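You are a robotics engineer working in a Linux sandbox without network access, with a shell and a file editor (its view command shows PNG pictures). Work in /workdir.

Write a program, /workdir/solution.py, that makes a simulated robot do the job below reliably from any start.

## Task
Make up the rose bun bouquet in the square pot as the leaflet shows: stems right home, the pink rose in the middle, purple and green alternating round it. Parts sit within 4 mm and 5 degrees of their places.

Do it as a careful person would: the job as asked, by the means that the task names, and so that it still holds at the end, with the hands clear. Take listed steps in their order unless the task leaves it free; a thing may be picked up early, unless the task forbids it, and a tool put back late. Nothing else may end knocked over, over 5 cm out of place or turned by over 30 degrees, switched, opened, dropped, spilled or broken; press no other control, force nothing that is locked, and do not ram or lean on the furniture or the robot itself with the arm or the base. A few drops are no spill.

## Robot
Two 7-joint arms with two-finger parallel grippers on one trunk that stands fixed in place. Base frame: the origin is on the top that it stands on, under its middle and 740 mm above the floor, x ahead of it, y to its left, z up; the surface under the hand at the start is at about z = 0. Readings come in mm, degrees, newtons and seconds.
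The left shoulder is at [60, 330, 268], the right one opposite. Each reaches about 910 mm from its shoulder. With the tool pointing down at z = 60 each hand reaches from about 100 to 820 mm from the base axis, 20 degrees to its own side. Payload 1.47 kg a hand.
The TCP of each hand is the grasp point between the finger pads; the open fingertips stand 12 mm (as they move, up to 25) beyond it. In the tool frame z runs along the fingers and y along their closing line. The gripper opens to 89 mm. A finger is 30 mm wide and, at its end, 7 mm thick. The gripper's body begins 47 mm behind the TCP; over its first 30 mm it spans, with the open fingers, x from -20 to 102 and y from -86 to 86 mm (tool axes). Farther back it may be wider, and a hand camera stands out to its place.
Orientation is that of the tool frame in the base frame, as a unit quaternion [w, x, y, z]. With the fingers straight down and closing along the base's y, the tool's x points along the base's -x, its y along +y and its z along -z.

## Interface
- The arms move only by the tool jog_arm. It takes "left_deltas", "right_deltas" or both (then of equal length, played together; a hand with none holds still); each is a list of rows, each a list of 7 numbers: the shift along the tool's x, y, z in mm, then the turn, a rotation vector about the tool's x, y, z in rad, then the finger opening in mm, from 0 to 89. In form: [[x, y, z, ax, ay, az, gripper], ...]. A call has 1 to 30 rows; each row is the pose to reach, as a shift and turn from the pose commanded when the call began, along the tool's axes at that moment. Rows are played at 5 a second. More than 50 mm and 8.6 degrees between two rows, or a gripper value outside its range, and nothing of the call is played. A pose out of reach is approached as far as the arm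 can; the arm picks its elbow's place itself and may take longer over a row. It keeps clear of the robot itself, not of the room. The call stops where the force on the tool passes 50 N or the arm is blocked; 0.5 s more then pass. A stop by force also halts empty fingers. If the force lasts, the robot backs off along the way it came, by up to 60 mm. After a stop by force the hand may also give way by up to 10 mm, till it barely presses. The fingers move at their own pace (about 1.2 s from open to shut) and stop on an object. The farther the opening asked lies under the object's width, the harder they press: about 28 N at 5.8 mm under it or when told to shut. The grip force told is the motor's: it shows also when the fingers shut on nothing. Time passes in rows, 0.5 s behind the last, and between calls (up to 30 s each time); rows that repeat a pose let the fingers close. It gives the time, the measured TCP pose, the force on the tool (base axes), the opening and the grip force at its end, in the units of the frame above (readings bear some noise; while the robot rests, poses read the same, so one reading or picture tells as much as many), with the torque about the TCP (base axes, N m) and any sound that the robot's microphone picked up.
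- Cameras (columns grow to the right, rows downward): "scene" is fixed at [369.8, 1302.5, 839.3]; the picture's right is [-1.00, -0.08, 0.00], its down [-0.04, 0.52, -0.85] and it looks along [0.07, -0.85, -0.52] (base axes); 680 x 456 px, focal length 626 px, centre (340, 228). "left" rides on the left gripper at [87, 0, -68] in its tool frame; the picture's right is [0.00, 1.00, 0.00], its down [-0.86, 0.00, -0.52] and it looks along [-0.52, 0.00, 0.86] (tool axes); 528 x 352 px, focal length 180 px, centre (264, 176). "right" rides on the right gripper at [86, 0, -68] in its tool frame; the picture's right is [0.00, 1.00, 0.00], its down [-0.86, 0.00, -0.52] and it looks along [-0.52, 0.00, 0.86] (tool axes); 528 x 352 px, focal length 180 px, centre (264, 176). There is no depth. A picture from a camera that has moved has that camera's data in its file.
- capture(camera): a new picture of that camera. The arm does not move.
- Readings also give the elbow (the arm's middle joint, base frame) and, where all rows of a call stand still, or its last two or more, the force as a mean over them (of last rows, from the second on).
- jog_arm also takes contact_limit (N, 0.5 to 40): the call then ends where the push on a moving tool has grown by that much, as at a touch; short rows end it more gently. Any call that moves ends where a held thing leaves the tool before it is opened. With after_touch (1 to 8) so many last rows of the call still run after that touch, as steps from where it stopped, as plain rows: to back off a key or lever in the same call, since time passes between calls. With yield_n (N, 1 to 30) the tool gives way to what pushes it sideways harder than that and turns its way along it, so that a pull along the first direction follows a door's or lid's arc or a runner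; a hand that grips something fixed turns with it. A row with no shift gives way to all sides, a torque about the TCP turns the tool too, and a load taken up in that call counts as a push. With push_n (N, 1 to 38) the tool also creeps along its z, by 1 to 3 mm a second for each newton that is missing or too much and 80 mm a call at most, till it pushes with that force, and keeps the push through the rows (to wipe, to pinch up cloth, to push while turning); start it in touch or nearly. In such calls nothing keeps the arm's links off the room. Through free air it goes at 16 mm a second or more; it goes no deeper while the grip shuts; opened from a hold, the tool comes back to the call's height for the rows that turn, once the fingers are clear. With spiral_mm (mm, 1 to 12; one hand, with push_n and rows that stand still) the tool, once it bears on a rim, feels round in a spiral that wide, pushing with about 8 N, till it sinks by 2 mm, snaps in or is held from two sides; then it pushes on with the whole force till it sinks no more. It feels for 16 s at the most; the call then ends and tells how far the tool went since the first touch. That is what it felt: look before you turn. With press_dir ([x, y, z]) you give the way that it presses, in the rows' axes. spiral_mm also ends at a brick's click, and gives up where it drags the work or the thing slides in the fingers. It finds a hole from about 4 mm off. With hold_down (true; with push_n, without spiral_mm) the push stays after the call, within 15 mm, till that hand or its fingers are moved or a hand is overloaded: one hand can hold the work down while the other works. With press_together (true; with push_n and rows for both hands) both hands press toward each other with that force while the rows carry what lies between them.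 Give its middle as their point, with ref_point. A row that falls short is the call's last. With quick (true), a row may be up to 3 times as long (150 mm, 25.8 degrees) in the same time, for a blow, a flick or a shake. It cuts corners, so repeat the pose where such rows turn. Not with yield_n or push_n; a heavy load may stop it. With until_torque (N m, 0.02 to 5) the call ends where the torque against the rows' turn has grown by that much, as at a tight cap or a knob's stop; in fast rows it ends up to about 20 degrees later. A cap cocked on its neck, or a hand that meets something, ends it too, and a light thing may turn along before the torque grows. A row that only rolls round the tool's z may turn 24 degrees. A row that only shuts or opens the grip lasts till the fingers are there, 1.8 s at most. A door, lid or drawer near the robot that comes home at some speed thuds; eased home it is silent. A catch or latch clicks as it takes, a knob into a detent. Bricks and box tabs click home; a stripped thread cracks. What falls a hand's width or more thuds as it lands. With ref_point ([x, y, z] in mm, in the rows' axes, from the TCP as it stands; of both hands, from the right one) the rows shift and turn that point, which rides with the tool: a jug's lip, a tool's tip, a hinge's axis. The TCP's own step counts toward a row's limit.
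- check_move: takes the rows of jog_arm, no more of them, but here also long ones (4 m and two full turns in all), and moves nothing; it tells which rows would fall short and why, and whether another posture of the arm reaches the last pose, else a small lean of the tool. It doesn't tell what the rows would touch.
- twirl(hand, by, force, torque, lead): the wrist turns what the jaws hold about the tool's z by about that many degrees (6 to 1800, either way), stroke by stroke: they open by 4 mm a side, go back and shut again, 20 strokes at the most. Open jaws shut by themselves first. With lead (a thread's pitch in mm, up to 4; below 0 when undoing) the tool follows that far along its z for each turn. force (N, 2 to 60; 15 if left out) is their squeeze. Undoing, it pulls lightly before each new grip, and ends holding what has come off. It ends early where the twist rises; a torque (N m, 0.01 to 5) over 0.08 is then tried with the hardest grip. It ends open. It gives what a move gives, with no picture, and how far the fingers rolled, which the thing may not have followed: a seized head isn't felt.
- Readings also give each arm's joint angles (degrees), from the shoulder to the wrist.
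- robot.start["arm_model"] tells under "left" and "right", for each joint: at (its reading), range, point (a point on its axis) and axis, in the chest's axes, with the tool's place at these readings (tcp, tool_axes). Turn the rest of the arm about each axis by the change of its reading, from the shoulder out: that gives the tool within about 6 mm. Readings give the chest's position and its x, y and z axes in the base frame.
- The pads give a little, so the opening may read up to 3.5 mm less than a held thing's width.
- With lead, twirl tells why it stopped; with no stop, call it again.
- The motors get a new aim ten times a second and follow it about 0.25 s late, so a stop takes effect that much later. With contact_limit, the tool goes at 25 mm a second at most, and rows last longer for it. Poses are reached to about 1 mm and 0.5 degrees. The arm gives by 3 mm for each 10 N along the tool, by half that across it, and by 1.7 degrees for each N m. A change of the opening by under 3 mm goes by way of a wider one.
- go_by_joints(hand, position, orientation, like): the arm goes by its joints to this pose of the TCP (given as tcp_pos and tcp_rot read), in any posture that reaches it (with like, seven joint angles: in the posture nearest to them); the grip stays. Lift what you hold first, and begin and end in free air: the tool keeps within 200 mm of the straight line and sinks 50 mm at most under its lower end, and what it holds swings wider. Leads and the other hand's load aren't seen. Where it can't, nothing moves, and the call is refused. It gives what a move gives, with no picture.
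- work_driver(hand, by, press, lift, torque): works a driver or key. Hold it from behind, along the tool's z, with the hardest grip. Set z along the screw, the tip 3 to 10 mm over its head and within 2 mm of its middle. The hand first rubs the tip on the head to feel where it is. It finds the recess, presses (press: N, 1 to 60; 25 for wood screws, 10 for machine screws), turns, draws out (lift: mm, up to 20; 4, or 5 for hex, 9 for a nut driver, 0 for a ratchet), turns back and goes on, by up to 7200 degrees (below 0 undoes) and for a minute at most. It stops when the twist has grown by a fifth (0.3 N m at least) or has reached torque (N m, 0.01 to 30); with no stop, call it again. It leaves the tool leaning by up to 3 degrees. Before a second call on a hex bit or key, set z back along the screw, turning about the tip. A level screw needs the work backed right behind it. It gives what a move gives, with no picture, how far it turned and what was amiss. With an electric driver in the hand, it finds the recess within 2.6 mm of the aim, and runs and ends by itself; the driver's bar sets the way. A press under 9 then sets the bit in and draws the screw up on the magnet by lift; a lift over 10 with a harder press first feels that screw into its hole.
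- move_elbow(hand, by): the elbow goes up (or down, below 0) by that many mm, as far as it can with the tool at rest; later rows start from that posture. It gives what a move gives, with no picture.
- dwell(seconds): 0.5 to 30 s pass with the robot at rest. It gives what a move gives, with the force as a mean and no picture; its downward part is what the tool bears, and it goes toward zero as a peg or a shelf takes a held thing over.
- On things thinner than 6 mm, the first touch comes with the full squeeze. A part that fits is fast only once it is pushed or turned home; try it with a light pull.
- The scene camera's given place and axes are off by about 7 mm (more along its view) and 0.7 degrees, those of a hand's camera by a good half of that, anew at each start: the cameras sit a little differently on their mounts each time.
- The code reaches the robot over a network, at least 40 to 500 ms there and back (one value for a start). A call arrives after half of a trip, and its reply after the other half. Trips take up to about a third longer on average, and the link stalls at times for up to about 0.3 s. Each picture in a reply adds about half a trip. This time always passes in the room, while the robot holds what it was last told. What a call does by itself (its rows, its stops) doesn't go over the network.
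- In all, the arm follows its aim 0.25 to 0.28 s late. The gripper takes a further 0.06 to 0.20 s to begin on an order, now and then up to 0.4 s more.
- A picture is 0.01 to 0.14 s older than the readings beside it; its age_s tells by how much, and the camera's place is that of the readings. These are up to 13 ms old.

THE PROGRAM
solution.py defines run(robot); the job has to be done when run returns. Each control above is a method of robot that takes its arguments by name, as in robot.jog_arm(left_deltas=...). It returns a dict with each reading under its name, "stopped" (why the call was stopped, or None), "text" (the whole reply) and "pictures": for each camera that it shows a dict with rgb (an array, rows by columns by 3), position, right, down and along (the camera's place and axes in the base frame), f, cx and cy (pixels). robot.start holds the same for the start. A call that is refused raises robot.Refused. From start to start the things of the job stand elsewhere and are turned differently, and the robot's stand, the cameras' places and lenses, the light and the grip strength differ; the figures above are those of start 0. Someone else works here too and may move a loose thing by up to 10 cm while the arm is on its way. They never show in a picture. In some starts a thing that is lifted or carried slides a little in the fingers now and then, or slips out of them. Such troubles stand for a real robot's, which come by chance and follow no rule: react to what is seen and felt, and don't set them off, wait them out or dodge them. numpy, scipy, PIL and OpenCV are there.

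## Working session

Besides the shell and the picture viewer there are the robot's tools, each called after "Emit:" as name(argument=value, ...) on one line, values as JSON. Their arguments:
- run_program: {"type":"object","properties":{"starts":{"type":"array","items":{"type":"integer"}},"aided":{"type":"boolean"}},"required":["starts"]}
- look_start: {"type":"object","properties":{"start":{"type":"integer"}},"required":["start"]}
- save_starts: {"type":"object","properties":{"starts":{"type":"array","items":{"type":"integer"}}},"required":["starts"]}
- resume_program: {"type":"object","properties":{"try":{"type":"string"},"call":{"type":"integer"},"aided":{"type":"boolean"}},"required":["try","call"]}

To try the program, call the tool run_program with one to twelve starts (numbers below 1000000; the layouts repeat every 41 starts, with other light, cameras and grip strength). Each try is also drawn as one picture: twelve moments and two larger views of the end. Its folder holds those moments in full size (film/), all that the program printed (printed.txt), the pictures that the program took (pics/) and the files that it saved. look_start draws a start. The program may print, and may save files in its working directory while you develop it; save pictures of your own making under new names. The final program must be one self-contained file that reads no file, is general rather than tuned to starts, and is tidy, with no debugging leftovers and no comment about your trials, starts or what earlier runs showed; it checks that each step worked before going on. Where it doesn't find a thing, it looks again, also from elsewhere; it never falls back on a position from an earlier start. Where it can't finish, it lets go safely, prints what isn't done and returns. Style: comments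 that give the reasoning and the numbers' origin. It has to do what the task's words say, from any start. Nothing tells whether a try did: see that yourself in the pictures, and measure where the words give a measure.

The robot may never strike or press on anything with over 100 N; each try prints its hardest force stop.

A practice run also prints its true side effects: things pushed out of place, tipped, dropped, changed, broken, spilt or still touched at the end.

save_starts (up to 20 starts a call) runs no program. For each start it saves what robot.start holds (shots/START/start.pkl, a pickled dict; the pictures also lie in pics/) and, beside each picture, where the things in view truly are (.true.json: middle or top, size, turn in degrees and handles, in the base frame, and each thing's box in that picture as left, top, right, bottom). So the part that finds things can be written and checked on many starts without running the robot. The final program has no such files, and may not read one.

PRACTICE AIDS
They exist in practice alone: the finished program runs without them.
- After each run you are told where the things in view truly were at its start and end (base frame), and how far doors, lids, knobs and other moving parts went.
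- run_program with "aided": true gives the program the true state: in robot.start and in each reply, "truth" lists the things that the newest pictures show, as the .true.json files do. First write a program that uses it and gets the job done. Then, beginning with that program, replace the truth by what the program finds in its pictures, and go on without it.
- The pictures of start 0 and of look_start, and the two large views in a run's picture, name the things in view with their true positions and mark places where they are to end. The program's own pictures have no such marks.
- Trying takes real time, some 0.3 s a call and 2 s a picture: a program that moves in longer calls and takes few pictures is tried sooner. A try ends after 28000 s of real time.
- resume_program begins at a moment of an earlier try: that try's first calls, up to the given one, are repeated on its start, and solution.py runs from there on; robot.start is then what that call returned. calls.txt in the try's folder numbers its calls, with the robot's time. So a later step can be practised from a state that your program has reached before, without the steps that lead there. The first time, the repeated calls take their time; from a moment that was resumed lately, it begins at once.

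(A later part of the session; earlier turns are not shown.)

```bash
cd /workdir; ls; wc -l src/*; cat build.sh; cat src/a_head.py src/b_solids.py src/c_parts.py
```

```text
build.sh
caltest.py
crop.py
dev.py
devbase.py
dump.py
ed.py
explib.py
fake.py
fc.py
final.py
grab.py
hfit.py
hfit2.py
hfit3.py
ids.py
inhand.py
lay.py
lib.py
mont.py
mount26.pkl
off.py
ortho.py
pics
pics.py
replay.py
roseshape.py
rp.py
runs
shots
solution.py
src
start0
state.py
surveys.py
svtest.py
t1.py
t2.py
t3.py
t4.py
t5.py
t6.py
t7.py
t8.py
v
x1.py
x2.py
x3.py
x4.py
x5.py
x6.py
x7.py
   119 src/a_head.py
    93 src/b_solids.py
   186 src/c_parts.py
   155 src/d_arm.py
   303 src/e_view.py
   242 src/f_find.py
   211 src/g_stock.py
   255 src/h_hand.py
   206 src/j_room.py
   150 src/k_plan.py
   339 src/m_job.py
  2259 total
#!/bin/bash
# build.sh [experiment file]
cd /workdir; cat src/[a-z]_*.py > lib.py
if [ -n "$1" ]; then cat lib.py "$@" > solution.py; else cp lib.py solution.py; fi
"""Make up the rose bun bouquet: holder into the pot, four stems, four roses, the pink rose.

Lengths are in mm, angles in radians, places in the base frame unless a comment says otherwise.
"""
from collections import namedtuple
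from contextlib import suppress
from itertools import islice, product

import cv2
import numpy as np
from scipy import ndimage
from scipy.optimize import least_squares
from scipy.sparse.csgraph import connected_components, dijkstra
from scipy.spatial import cKDTree
from scipy.spatial.transform import Rotation

HANDS = ("left", "right")
UP = np.array([0.0, 0.0, 1.0])
DEG = np.pi / 180


class Trouble(Exception):
    """A step did not work out, and things may no longer be where they were: look round anew."""


class Hitch(Trouble):
    """A step did not work out, but all is still where it is thought to be: try it another way."""


# ------------------------------------------------------------------ geometry

def unit(v):
    v = np.asarray(v, float)
    return v / np.maximum(np.linalg.norm(v, axis=-1, keepdims=True), 1e-9)


def dist(a, b):
    return np.linalg.norm(np.asarray(a) - b, axis=-1)


def angle_between(a, b):
    return np.arccos(np.clip((unit(a) * unit(b)).sum(-1), -1, 1))


def heading(angle):
    angle = np.asarray(angle, float)
    return np.stack([np.cos(angle), np.sin(angle), 0 * angle], -1)


def turn(vector):
    """Rotation matrix (or a stack of them) from a rotation vector."""
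    return Rotation.from_rotvec(vector).as_matrix()


def turn_of(R):
    return Rotation.from_matrix(R).as_rotvec()


def frame(z, x_hint=None):
    """Axes with the given z, and x as near to the hint as may be."""
    z = unit(z)
    if x_hint is None:
        x_hint = np.where(np.abs(z[..., 2:]) > 0.9, [1.0, 0, 0], UP)
    x = unit(x_hint - z * (z * x_hint).sum(-1, keepdims=True))
    z = np.broadcast_to(z, x.shape)
    return np.stack([x, np.cross(z, x), z], -1)


def pose(p=(0, 0, 0), R=np.eye(3)):
    """4 x 4 pose (or a stack of them)."""
    p, R = np.asarray(p, float), np.asarray(R, float)
    T = np.zeros(np.broadcast_shapes(p.shape[:-1], R.shape[:-2]) + (4, 4))
    T[..., :3, :3], T[..., :3, 3], T[..., 3, 3] = R, p, 1
    return T


def inverse(T):
    R = np.swapaxes(T[..., :3, :3], -1, -2)
    return pose(-(R @ T[..., :3, 3:])[..., 0], R)


def carry(T, points):
    """Points given in the frame T, in the frame that T is given in."""
    points = np.asarray(points, float)
    if points.ndim == 1:
        return T[..., :3, :3] @ points + T[..., :3, 3]
    return points @ np.swapaxes(T[..., :3, :3], -1, -2) + T[..., None, :3, 3]


def shifted(T, by):
    return pose(T[..., :3, 3] + by, T[..., :3, :3])


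def ring(radius, z, n=48):
    return heading(np.arange(n) * 2 * np.pi / n) * radius + z * UP


def lathe(*profile):
    """Points on a convex body of revolution, from (z, radius) pairs."""
    return np.vstack([ring(r, z, 48 if r > 6 else 16) for z, r in profile])


def square(half_x, half_y, z, corner=0.0):
    """Points round a rectangle with rounded corners."""
    arc = heading(np.linspace(0, np.pi / 2, 5))[:, :2] * corner + [half_x - corner, half_y - corner]
    xy = np.vstack([arc * s for s in ((1, 1), (-1, 1), (-1, -1), (1, -1))])
    return np.c_[xy, np.full(len(xy), z)]


def chain(a, b, n, radius):
    """n balls (x, y, z, radius) from a to b."""
    return np.c_[np.linspace(a, b, n), np.full(n, radius)]


def carry_balls(T, balls):
    centres = carry(T, balls[:, :3])
    return np.concatenate([centres, np.broadcast_to(balls[:, 3:], centres.shape[:-1] + (1,))], -1)


# ------------------------------------------------------------------ obstacles
# The robot and what it holds are sets of balls; an obstacle tells its distance from points.

FAR = 40.0  # clearances beyond this are all as good as each other


class Box:
    def __init__(self, T, half):
        self.T, self.half = T, np.asarray(half, float)
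        reach = np.abs(T[:3, :3]) @ self.half
        self.low, self.high = T[:3, 3] - reach, T[:3, 3] + reach

    def excess(self, local):
        return np.abs(local) - self.half

    def distance(self, points):
        d = self.excess((points - self.T[:3, 3]) @ self.T[:3, :3])
        return np.linalg.norm(np.maximum(d, 0), axis=1) + np.minimum(d.max(1), 0)


class Cylinder(Box):
    """Round the z axis of T, from z0 to z1."""

    def __init__(self, T, z0, z1, radius):
        super().__init__(T @ pose(UP * (z0 + z1) / 2), (radius, radius, (z1 - z0) / 2))

    def excess(self, local):
        return np.c_[np.hypot(local[:, 0], local[:, 1]), np.abs(local[:, 2])] - self.half[1:]


class Convex:
    """What lies behind all the planes (normal, offset); one plane makes a half space."""

    def __init__(self, normals, offsets, corners=None):
        self.normals, self.offsets = np.array(normals, float), np.array(offsets, float)
        self.low = np.full(3, -1e5) if corners is None else corners.min(0)
        self.high = np.full(3, 1e5) if corners is None else corners.max(0)

    def distance(self, points):
        return (points @ self.normals.T - self.offsets).max(1)


class Balls:
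    def __init__(self, balls):
        self.centres, self.radii = balls[:, :3], balls[:, 3]
        self.low = (self.centres - balls[:, 3:]).min(0)
        self.high = (self.centres + balls[:, 3:]).max(0)
        self.tree = cKDTree(self.centres) if np.ptp(self.radii) == 0 else None

    def distance(self, points):
        if self.tree is not None:
            return self.tree.query(points)[0] - self.radii[0]
        squares = ((points ** 2).sum(1)[:, None] - 2 * points @ self.centres.T
                   + (self.centres ** 2).sum(1))
        return (np.sqrt(np.maximum(squares, 0)) - self.radii).min(1)


class Blanket(Convex):
    """Everything under a height, but for a well round each arm's foot."""

    def __init__(self, height, feet):
        super().__init__([UP], [height])
        self.feet = feet

    def distance(self, points):
        well = 240 - dist(points[:, None, :2], self.feet[:, :2]).min(1)
        return np.maximum(super().distance(points), np.minimum(well, points[:, 2] - 170))


def rod(a, b, radius):
    a = np.array(a, float)
    return Cylinder(pose(a, frame(b - a)), 0, dist(a, b), radius)


def clearance(balls, solids, far=FAR):
    """Least distance of each set of balls (n, m, 4) from the solids, but no more than far."""
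    least = np.full(balls.shape[:2], float(far))
    if balls.size:
        centres, radii = balls[..., :3], balls[..., 3]
        low = (centres - balls[..., 3:]).min(0) - far
        high = (centres + balls[..., 3:]).max(0) + far
        for solid in solids:
            near = np.flatnonzero(((low < solid.high) & (high > solid.low)).all(1))
            if len(near):
                d = solid.distance(centres[:, near].reshape(-1, 3)).reshape(len(balls), -1)
                least[:, near] = np.minimum(least[:, near], d - radii[:, near])
    return least.min(1, initial=far)


def gaps_at(points, solids, far=FAR):
    return clearance(np.c_[points, np.zeros(len(points))][:, None], solids, far)


# ------------------------------------------------------------------ the parts
# Sizes are measured by fitting outlines to calibrated pictures. Each part's frame has its origin
# in the middle of its lower end and z along its axis.

QUARTERS = pose(R=turn(np.outer(np.radians([0, 90, 180, 270]), UP)))
POT_TOP, POT_FLOOR = 87.0, 46.0
RACK_HALF, BOARD_HALF, LEAFLET_HALF = (160, 35, 20), (115, 85, 4), (210, 96.5, 132.5)
RACK_PITCH, LEAFLET_LEAN = 83.5, 27 * DEG
STEM_LENGTH, HOLDER_TOP, CUP_DEPTH = 115.0, 162.5, 13.0

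# The sockets' mouths: they lean out toward the corners of the holder's plate.
SOCKET_TILT, SOCKET_DEPTH = 22.5 * DEG, 31.0
SOCKETS = (QUARTERS @ pose(R=turn(45 * DEG * UP)) @ pose([31.1, 0, 43.8], turn([0, SOCKET_TILT, 0])))
STEM_SEATS = SOCKETS @ pose(-SOCKET_DEPTH * UP)
IN_CUP, ON_TOP = pose((STEM_LENGTH - CUP_DEPTH) * UP), pose((HOLDER_TOP - CUP_DEPTH) * UP)
IN_POT = pose(POT_FLOOR * UP)

# A leaf's middle line and half width, as (radius, half width, z); one grows toward each side.
LEAF = np.array([(12, 1, 10), (21.5, 6, 47.8), (29.2, 10.7, 65.6), (41.7, 16.6, 85),
                 (53.1, 16.9, 92.8), (65.9, 10.9, 95.2), (76.5, 2, 92.2)])


def cup_shape(rim):
    return lathe((rim, 26.3), (rim - 13.3, 25), (rim - 22.7, 7))


def cup_bulk(rim):
    """Cylinders (z0, z1, radius) round a cup; the fingers measure it as 54.6 mm across."""
    return [(rim - 14, rim, 27.3), (rim - 19, rim, 20), (rim - 27, rim, 10)]


def cup_balls(rim):
    return np.vstack([np.c_[ring(21, rim - 6.5, 16), np.full(16, 7)], [(0, 0, rim - 12, 14)]])


def spins(step):
    return pose(R=turn(np.outer(np.radians(np.arange(0, 360, step)), UP)))


def finger_tip(width):
    """How far the tips stand beyond the TCP: the fingers swing on links 55 mm long."""
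    return np.sqrt(55 ** 2 - (width / 2 - 9) ** 2) - 30.0


# T: the tool's pose in the part's frame; exact: whether the camera then sees the part's lower end
# and what it goes into, as is needed to fit it. The other grasps only serve to lay a part out anew.
Grasp = namedtuple("Grasp", "T width cost exact")


def grasp(lean, height, past, width, cost, exact, spin=0.0, roll=0.0):
    """A way to hold a part.

    The tool leans from the part's axis by so many degrees (above 0: with its camera toward the
    part's lower end), aims at the axis at that height, and its fingertips reach so far past it.
    It is turned round the part's axis by spin, and round its own by roll.
    """
    R = turn(spin * DEG * UP) @ turn([0, lean * DEG, 0]) @ np.diag([1.0, -1, -1]) @ turn(roll * DEG * UP)
    return Grasp(pose(height * UP + (past - finger_tip(width)) * R[:, 2], R), width, cost, exact)


class Part:
    """A loose thing. shape: convex pieces as cameras see it; bulk and balls: as arms avoid it.

    symmetry: the turns that leave it the same; depth: how far it goes into what takes it up;
    entry: how long its straight way there is; squeeze: how far under its width the fingers are sent;
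    push: the force (N) that takes it home; spare: from how far over its place it will drop home;
    rests: the poses in which it can be laid down.
    """
    roughness = 0.0  # mm by which the real outline strays from the shape's
    heavy = False  # whether its weight swings it round in the fingers when they tilt by some 30 degrees
    symmetry = spins(10)
    squeeze = 20.0  # the full grip
    push, spare = 6.0, 0.0
    rests = [pose()]

    def __init__(self, T, colour=None):
        self.T, self.colour = T, colour or self.colour
        self.seat = None  # once it is fitted, its pose in the holder's frame
        self.checked = False  # whether it has been seen to sit there
        self.share = 1.0  # how much of its outline was seen when it was found

    def moved_to(self, T):
        return type(self)(T, self.colour)

    @property
    def centre(self):
        return carry(self.T, self.middle * UP)

    @property
    def tilt(self):
        return angle_between(self.T[:3, 2], UP)

    def pieces(self):
        return [carry(self.T, piece) for piece in self.shape]

    def solids(self):
        return [Cylinder(self.T, *sizes) for sizes in self.bulk]


class Pot(Part):
    name, colour, middle = "pot", "white", 50.0
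    shape = [np.vstack([square(44.2, 44.2, 0, 7.5), square(50.1, 50.1, 86, 7.5)])]
    balls = np.array([(0, 0, 44, 44.0)])
    marks = np.vstack([ring(60, POT_TOP, 8), ring(50, 0, 4)])

    def solids(self):
        return [Box(self.T @ pose(UP * POT_TOP / 2), (50, 50, POT_TOP / 2))]


class Stem(Part):
    name, colour, middle = "stem", "stem", 100.0
    shape = [cup_shape(STEM_LENGTH), lathe((92.3, 7), (83.7, 3.35)),
             lathe((0, 2), (3, 3.35), (90, 3.35))]
    bulk = cup_bulk(STEM_LENGTH) + [(0, 90, 3.3)]
    balls = np.vstack([cup_balls(STEM_LENGTH), chain(3 * UP, 87 * UP, 13, 3.3)])
    marks = np.vstack([ring(24, STEM_LENGTH, 5), np.outer([10, 40, 70], UP)])
    depth, entry, push = SOCKET_DEPTH, 110.0, 12.0
    # Loose, it lies on its tip and on the rim of its cup.
    rests = [pose([-57, 0, 2.8], turn([0, 77.7 * DEG, 0]))]
    # Across the cup where possible; by the rod when the cup is hemmed in or lies face down; and where
    # both lie against something, by the top of the cup, between its rim and its back.
    grasps = ([grasp(lean, 108.5, 11, 53, abs(lean - 30) / 40, True) for lean in (0, 15, 25, 35, 45, 58)]
              + [grasp(lean, 108.5, 11, 53, 0.5, False) for lean in (78, 100, -60, -78, -100, -120)]
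              + [grasp(lean, height, past, 7, cost, False) for lean in (62, 78, 98, -62, -78, -98)
                 for height, past, cost in ((55, 7, 1.5), (66, 4, 2), (30, 4, 2.5)) if height < 60 or abs(lean) > 70]
              + [grasp(lean, 50, 5, 7, 2, False) for lean in (-115, -135, -150)]
              + [grasp(78, 102.4, -17, 15.5, 2.5, False, roll=roll) for roll in (90, -90)])


class Holder(Part):
    name, colour, middle = "holder", "stem", 95.0
    leaves = [carry(T, np.vstack([LEAF[i:i + 2], LEAF[i:i + 2] * [1, -1, 1]]))
              for T in QUARTERS for i in range(len(LEAF) - 1)]
    shape = [cup_shape(HOLDER_TOP), lathe((12, 4.2), (142, 4.2)),
             np.vstack([square(41.8, 41.8, 2.2, 6), square(41.8, 41.8, 11.7, 6)])] + leaves
    bulk = cup_bulk(HOLDER_TOP) + [(0, 140, 4.2), (0, 47, 39)]
    leaf_points = np.vstack([carry(T, p * [1, side, 1]) for T in QUARTERS for side in (-0.85, 0, 0.85)
                             for p in (LEAF[1:], (LEAF[1:] + LEAF[:-1]) / 2)])
    leaf_balls = np.c_[leaf_points, np.full(len(leaf_points), 4)]
    balls = np.vstack([cup_balls(HOLDER_TOP), chain(25 * UP, 135 * UP, 8, 6), leaf_balls[::3]]
                      + [carry_balls(T, chain((36, -36, 6), (36, 24, 6), 6, 6)) for T in QUARTERS])
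    marks = np.vstack([ring(24, HOLDER_TOP, 4), ring(66, 96, 4)])
    symmetry, depth, entry, heavy = QUARTERS, POT_TOP - POT_FLOOR, 80.0, True
    # The cup has twelve flats, one toward each leaf.
    grasps = [grasp(lean, HOLDER_TOP - 6.5, 11, 53, abs(lean) / 10, abs(lean) < 45, spin)
              for lean in (0, 20, -20, 40, 65) for spin in (0, 30, 60)]

    def solids(self):
        return super().solids() + [Box(self.T @ pose(6 * UP), (42, 42, 6)),
                                   Balls(carry_balls(self.T, self.leaf_balls))]


class Rose(Part):
    middle, roughness = 19.0, 1.5
    shape = [lathe((0, 18.4), (6, 19.8), (17, 20.9), (26, 19.7), (37, 12.8), (41.3, 7.5))]
    bulk = [(0, 30, 23.5), (0, 41, 16)]
    balls = np.vstack([np.c_[ring(13, 8, 8), np.full(8, 8)], [(0, 0, 22, 22)]])
    marks = np.vstack([ring(18, 20, 5), 40 * UP])
    depth, entry = CUP_DEPTH, 70.0
    # Where the hand cannot stand it quite upright, it is let go on the edge of its base and rights itself.
    rests = [pose(), pose(5.7 * UP, turn([0, 18 * DEG, 0]))]
    # Fallen over, it lies on its side or on its upper petals, or stands on its head.
    tumbles = np.vstack([spins(15) @ pose(R=turn([0, tilt * DEG, 0])) for tilt in (75, 115)]
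                        + [pose(R=turn([0, np.pi, 0]))[None]])
    squeeze = 4.5  # 11 to 18 N: enough for a bun, and gentle on it
    # It is widest 25 mm up and is lost if it slides down that far, so the fingertips reach as low as
    # the rim of its cup lets them. If it slides up instead, they meet that rim first.
    spare = 8.0
    grasps = ([grasp(lean, 13.5 + abs(lean) / 6.5, 0, 46.8, abs(lean) / 12, True) for lean in (0, 14, -14, 26, -26)]
              + [grasp(lean, 24, 8, 46.8, 3, False) for lean in (42, -42, 58, -58, -72, -130)])

    @property
    def name(self):
        return self.colour + " rose"


def leaflet_solid(T, margin):
    """An A3 card that leans back on its foot; it faces the frame's -y."""
    half_x, half_y, top = np.multiply(LEAFLET_HALF, (1, 1, 2))
    face = np.array([0, -np.cos(LEAFLET_LEAN), np.sin(LEAFLET_LEAN)])
    normals = np.array([face, (1, 0, 0), (-1, 0, 0), (0, 1, 0), (0, -1, 0), UP]) @ T[:3, :3].T
    offsets = np.array([-half_y * face[1], half_x + 12, half_x + 12, half_y, half_y, top]) + margin
    box = Box(T @ pose(UP * top / 2), np.add(LEAFLET_HALF, margin + 12))
    return Convex(normals, offsets + normals @ T[:3, 3], np.array([box.low, box.high]))
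```

```bash
cd /workdir; cat src/m_job.py
```

```text
# ------------------------------------------------------------------ the job

# The task allows 4 mm; the pictures measure to about 1 mm.
TOLERANCE = 3.0
MOST_SETBACKS, MOST_IN_A_ROW, MOST_TRANSFERS = 30, 12, 70


class Job:
    def __init__(self, robot):
        self.room = Room(robot)

    @property
    def stock(self):
        return self.room.stock

    def next_step(self):
        """The leaflet's first step that is not done: the name of the part wanted, and its places."""
        stock = self.stock
        if not stock.begun:
            return "holder", [Place(pot, IN_POT) for pot in stock.named("pot")]
        stems = [stock.taken(seat) for seat in STEM_SEATS]
        if not all(stems):
            return "stem", [Place(stock.holder, seat) for seat, stem in zip(STEM_SEATS, stems) if not stem]
        roses = [stock.taken(seat @ IN_CUP) for seat in STEM_SEATS]
        for colour in ("green", "purple"):
            # Colours alternate: the next cup must not have this one, nor the opposite cup the other.
            places = [Place(stems[k], IN_CUP) for k in range(4) if not roses[k] and all(
                (rose.colour == colour) == ((k - i) % 2 == 0) for i, rose in enumerate(roses) if rose)]
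            if places:
                return colour + " rose", places
        return None if stock.taken(ON_TOP) else ("pink rose", [Place(stock.holder, ON_TOP)])

    def transfer(self, name, places):
        """Fit one such part, or lay one out so that it can be fitted next."""
        room = self.room
        parts = [part for part in self.stock.named(name) if part.seat is None]
        if not parts or not places:
            raise Trouble(f"the {name if places else 'pot'} is not to be found")
        # One that sits badly in its place is put right before anything else.
        for part, place in product(parts, places):
            if dist(part.centre, carry(place.base.T @ place.offset, part.middle * UP)) < 35:
                parts, places = [part], [place]
                break
        # For the first choice the other arm counts as out of the way, but for its shoulder.
        plan = plan_transfer(room, parts, places, room.hands,
                             lambda hand, *but: room.solids(*but) + hand.other.shoulder())
        if not plan.part:
            # From afar, a part may seem more hemmed in than it is.
            for part in parts:
                room.study(room.free_hand(part), part)
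            raise Hitch(f"there is no way to get a {name} into its place")
        hand, part, base = plan.pick.hand, plan.part, plan.place.base
        room.make_way(hand.other, [part.centre, base.centre] + ([] if plan.rest is None else [plan.rest[:3, 3]]))
        hand.mishaps.append(part.centre)  # till it has the part
        hand.grip(OPEN)
        if isinstance(base, Pot):
            room.study(hand, base)
        room.study(hand, part)
        plan = plan_transfer(room, [part], [plan.place], [hand], lambda h, *but: (
            h.obstacles(*but) if h is hand else room.solids(*but) + hand.shoulder()))
        if not plan.part:
            raise Hitch(f"seen from close by, the {hand.name} hand cannot take the {name}")
        self.pick(part, plan.pick)
        hand.mishaps.pop()
        if plan.rest is None:
            self.fit(hand, plan.place)
        else:
            self.lay_down(hand, plan.rest)

    def pick(self, part, stroke):
        hand = stroke.hand
        hand.grip(stroke.opening)
        hand.go(stroke.q)
        entry = hand.T
        try:
            # Someone may move it up to the last moment, so it is looked at before and after the way in.
            if self.room.has_moved(part, hand.look()):
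                raise Hitch(f"the {part.name} has shifted")
            hand.reach(stroke.T, 5, contact_limit=8)
            if self.room.has_moved(part, hand.look()):
                raise Hitch(f"the {part.name} has shifted")
            hand.grip(stroke.grasp.width - part.squeeze)
            if not hand.grips(stroke.grasp):
                raise Trouble(f"the fingers shut to {hand.width:.0f} mm, which is not the {part.name}")
        except Trouble:
            hand.shunned.append(stroke.q)
            hand.grip(stroke.opening)
            hand.line(entry)
            raise
        # The fingers have centred it between them.
        off = carry(inverse(hand.T), stroke.T[:3, 3])[1]
        hand.part, hand.grasp = part, stroke.grasp._replace(T=inverse(part.T) @ hand.T @ pose([0, off, 0]))
        hand.bias = np.eye(4)
        if part.roughness:
            # The turn of its petals makes it seem up to 5 mm off; that is noted before it can slide.
            view = hand.look()
            hand.bias = hand.grasp.T @ inverse(view.tool) @ self.fit_load(hand, view)[1].T
        hand.reach(shifted(hand.T, stroke.way_out), 12)
        self.watch_load(hand)

    def fit_load(self, hand, view):
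        """The pose in which the held part should appear in the hand's own picture, and the fit to that picture."""
        T = view.tool @ inverse(hand.grasp.T) @ hand.bias
        # Nothing comes between the camera and what the fingers hold.
        bare = View(view.picture, view.camera)
        # A long part may have swung round the line between the fingertips.
        tips, fits = view.tool @ pose((finger_tip(hand.width) - 8) * UP), []
        for swing in [0] if hand.part.roughness else sorted(range(-60, 61, 10), key=abs):
            start = tips @ pose(R=turn([0, swing * DEG, 0])) @ inverse(tips) @ T
            fits.append(self.stock.fit(hand.part, [bare], IN_FINGERS, view.tool[:3, :3], T=start, held=True))
            if fits[-1].share > 0.7:
                break
        return T, max(fits, key=lambda result: result.seen * result.share ** 2)

    def watch_load(self, hand, least=0.0):
        """Take a picture, and see in it how the part lies in the fingers now. Returns the view.

        A shift, or a swing of its lower end, by less than least (mm) is put down to the picture.
        """
        part, view = hand.part, hand.look()
        expected, result = self.fit_load(hand, view)
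        if not hand.grips(hand.grasp) or result.share < GOOD_SHARE:
            raise Trouble(f"the {part.name} has slipped")
        shift = max(dist(part.moved_to(result.T).centre, part.moved_to(expected).centre),
                    part.middle * angle_between(result.T[:3, 2], expected[:3, 2]))
        if shift > max(least, 1.6 * part.roughness):
            part.T = result.T @ inverse(hand.bias)
            hand.grasp = hand.grasp._replace(T=inverse(part.T) @ view.tool)
        return view

    def stroke_to(self, hand, place):
        stroke = plan_fit(hand, hand.part, hand.grasp, place, hand.obstacles())
        if not stroke.hand:
            raise Hitch(f"as it is held, the {hand.part.name} cannot be fitted")
        return stroke

    def fit(self, hand, place):
        """Put the held part into its place, right home."""
        room, stock, part = self.room, self.stock, hand.part
        root = stock.holder if stock.begun else place.base
        # Stop high over the place first, to see that the pot still stands there.
        q = self.stroke_to(hand, place).q
        heights = np.array([120, 80, 40])
        q, reached = hand.arm.track(shifted(hand.arm.forward(q), np.outer(heights, UP)), np.tile(q, (3, 1)))
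        hand.go_to_best(q[reached], -heights[reached])
        in_doubt = room.has_moved(root, self.watch_load(hand)) is not False
        for _ in range(3):
            if in_doubt:
                room.study(hand, root)
            if self.insert(hand, place, root):
                break
            in_doubt = True
        else:
            raise Trouble(f"the {part.name} does not go into its place")
        self.let_go(hand)
        part.checked = False
        if isinstance(part, Holder):
            part.T = root.T @ place.offset
            stock.seat(part, np.eye(4))
            stock.seat(root, inverse(IN_POT))
        else:
            stock.seat(part, place.base.seat @ place.offset)

    def insert(self, hand, place, root):
        """One go at the place. Tells whether the part is home; if not, it has been drawn back."""
        part, stroke = hand.part, self.stroke_to(hand, place)
        hand.go(stroke.q)
        # The part's turn about its own axis stays as planned while the rest is corrected.
        seat = stroke.T @ inverse(stroke.grasp.T) @ pose(-part.spare * UP)
        # How far the part is from the camera is known least well, so a miss is most likely this way.
        across = unit(np.cross(stroke.T[:3, 1], seat[:3, 2]))

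        def over(height, aside=0.0):
            return shifted(seat @ pose(height * UP) @ hand.grasp.T, aside * across)

        def short():
            if not hand.grips(hand.grasp):
                raise Trouble(f"the {part.name} has slipped")
            return carry(inverse(seat), part.T[:3, 3])[2]

        home = False
        try:
            if hand.line(over(part.depth + 12), 5, contact_limit=6):
                return False
            if self.room.has_moved(root, self.watch_load(hand, 2.5)):
                return False
            for aside in (0, 3, -3):
                hand.reach(over(part.depth + 6, aside))
                if not hand.line(over(-8, aside), 3, contact_limit=4):
                    return False
                if short() < max(part.depth - 8, part.spare + 1):
                    break
                hand.reach(over(part.depth + 6, aside))
            else:
                return False
            if isinstance(part, Stem) or short() > part.spare + 2:
                hand.press(-seat[:3, 2], part.push)
            home = -6 < short() < part.spare + 5
            return home
        finally:
            if not home:
                hand.line(over(part.entry), 12)

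    def let_go(self, hand):
        opening, hand.part = hand.width + 9, None
        hand.grip(opening)
        hand.line(hand.T @ pose(-RETREAT * UP), 12)

    def lay_down(self, hand, rest=None):
        """Lay the held part down in that pose, or else wherever there is room."""
        part = hand.part

        def strokes(rests, short):
            found = (plan_lay(hand, part, hand.grasp, rest, hand.obstacles(), short) for rest in rests)
            return (stroke for stroke in found if stroke.hand)

        # If the fingers reach lower than the part, they touch down first and it drops the last bit.
        for short in (5, 15, 30):
            stroke = cheapest(strokes([] if rest is None else [rest], short))
            if not stroke.hand:
                self.room.make_way(hand.other, [part.centre])
                stroke = cheapest(islice(strokes(resting_poses(self.room, part), short), 6))
            if stroke.hand:
                break
        else:
            raise Hitch(f"there is no room to lay the {part.name} down")
        hand.go(stroke.q)
        with suppress(Trouble):
            self.watch_load(hand)
        rest = shifted(stroke.T @ inverse(stroke.grasp.T), -short * UP)
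        hand.line(shifted(rest @ hand.grasp.T, -6 * UP), 4, contact_limit=4)
        if not hand.grips(hand.grasp):
            raise Trouble(f"the {part.name} has slipped")
        self.let_go(hand)
        self.stock.put_at(part, rest)

    def inspect(self):
        """See from close by that each fitted part sits in its place; one that does not counts as loose."""
        room, stock = self.room, self.stock
        # A stem that bears a rose is judged by the rose, and the pot by the holder.
        fitted = [part for part in stock.parts if part.seat is not None and not isinstance(part, Pot)
                  and not (isinstance(part, Stem) and stock.taken(part.seat @ IN_CUP))]

        def misplaced(part, result):
            # A rose that is down in its cup is held to its place by the wall, with 2.5 mm of play,
            # and its petals make it seem up to 2.5 mm further off.
            off = carry(inverse(part.T), part.moved_to(result.T).centre) - part.middle * UP
            return (result.share < GOOD_SHARE or abs(off[2]) > TOLERANCE + part.roughness
                    or np.hypot(*off[:2]) > TOLERANCE + 2 * part.roughness or result.T[:3, 2] @ part.T[:3, 2] < 0.99)

        for _ in range(len(fitted)):
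            part = next((part for part in fitted if not part.checked), None)
            if not part:
                return
            hand = room.free_hand(part)
            # What looks amiss from two sides is looked at from two more before it is believed.
            views = []
            for _ in range(2):
                views = room.two_views(hand, part, views)
                room.measure(stock.holder, views)
                result = stock.fit(part, views, ANY_WAY)
                if not misplaced(part, result):
                    break
            else:
                result = room.seek(part, views)
                if result.share < GOOD_SHARE:
                    raise Trouble(f"the {part.name} is not in its place")
                stock.unseat(part, result.T)
                raise Hitch(f"the {part.name} does not sit right")
            part.checked = True
            # Whatever else looks disturbed in these pictures gets a look of its own.
            for other in fitted:
                if other is not part:
                    result = stock.fit(other, views, ANY_WAY)
                    if result.seen > 100:
                        other.checked = not misplaced(other, result)

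    def free_hands(self):
        """Lay down what is still held; what has slipped out has to be found again."""
        for hand in self.room.hands:
            if hand.part:
                hand.grip(hand.opening)
                if hand.grips(hand.grasp):
                    self.lay_down(hand)
                else:
                    self.stock.parts.remove(hand.part)
                    hand.part = None
                    raise Trouble(f"the {hand.name} hand has lost its load")

    def work(self):
        """Do the leaflet's steps till all are done, or the setbacks are too many."""
        stale, setbacks, in_a_row = True, 0, 0
        for _ in range(MOST_TRANSFERS):
            try:
                self.free_hands()
                if stale:
                    self.room.survey()
                    stale = False
                self.inspect()
                step = self.next_step()
                if not step:
                    return True
                self.transfer(*step)
                in_a_row = 0
            except (Trouble, ValueError, IndexError) as trouble:
                # The last two come from pictures that show nothing to compute with.
                print(f"Setback: {trouble}.")
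                setbacks, in_a_row = setbacks + 1, in_a_row + 1
                stale |= not isinstance(trouble, Hitch) or in_a_row % 3 == 0
                if setbacks == MOST_SETBACKS or in_a_row == MOST_IN_A_ROW:
                    break
        return False

    def leave(self):
        """Let go of everything and take the hands up."""
        for hand in self.room.hands:
            with suppress(Trouble):
                if hand.part and hand.grips(hand.grasp):
                    with suppress(Trouble):
                        self.lay_down(hand)
                if hand.part:
                    # There is no better place than right under the hand.
                    hand.line(shifted(hand.T, -hand.T[2, 3] * UP), contact_limit=4)
                    self.let_go(hand)
                self.room.rise(hand)

    def open_points(self):
        """The parts that have not been seen to sit in their places."""
        parts = self.stock.parts if self.stock else []
        left = {name: count - sum(part.name == name and part.seat is not None for part in parts)
                for name, count in KIT.items() if name != "pot"}
        return [f"{count} x {name}" for name, count in left.items() if count] or ["the last inspection"]


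def run(robot):
    job = Job(robot)
    done = job.work()
    job.leave()
    print("The bouquet is made up." if done else "Not done: " + ", ".join(job.open_points()) + ".")
```

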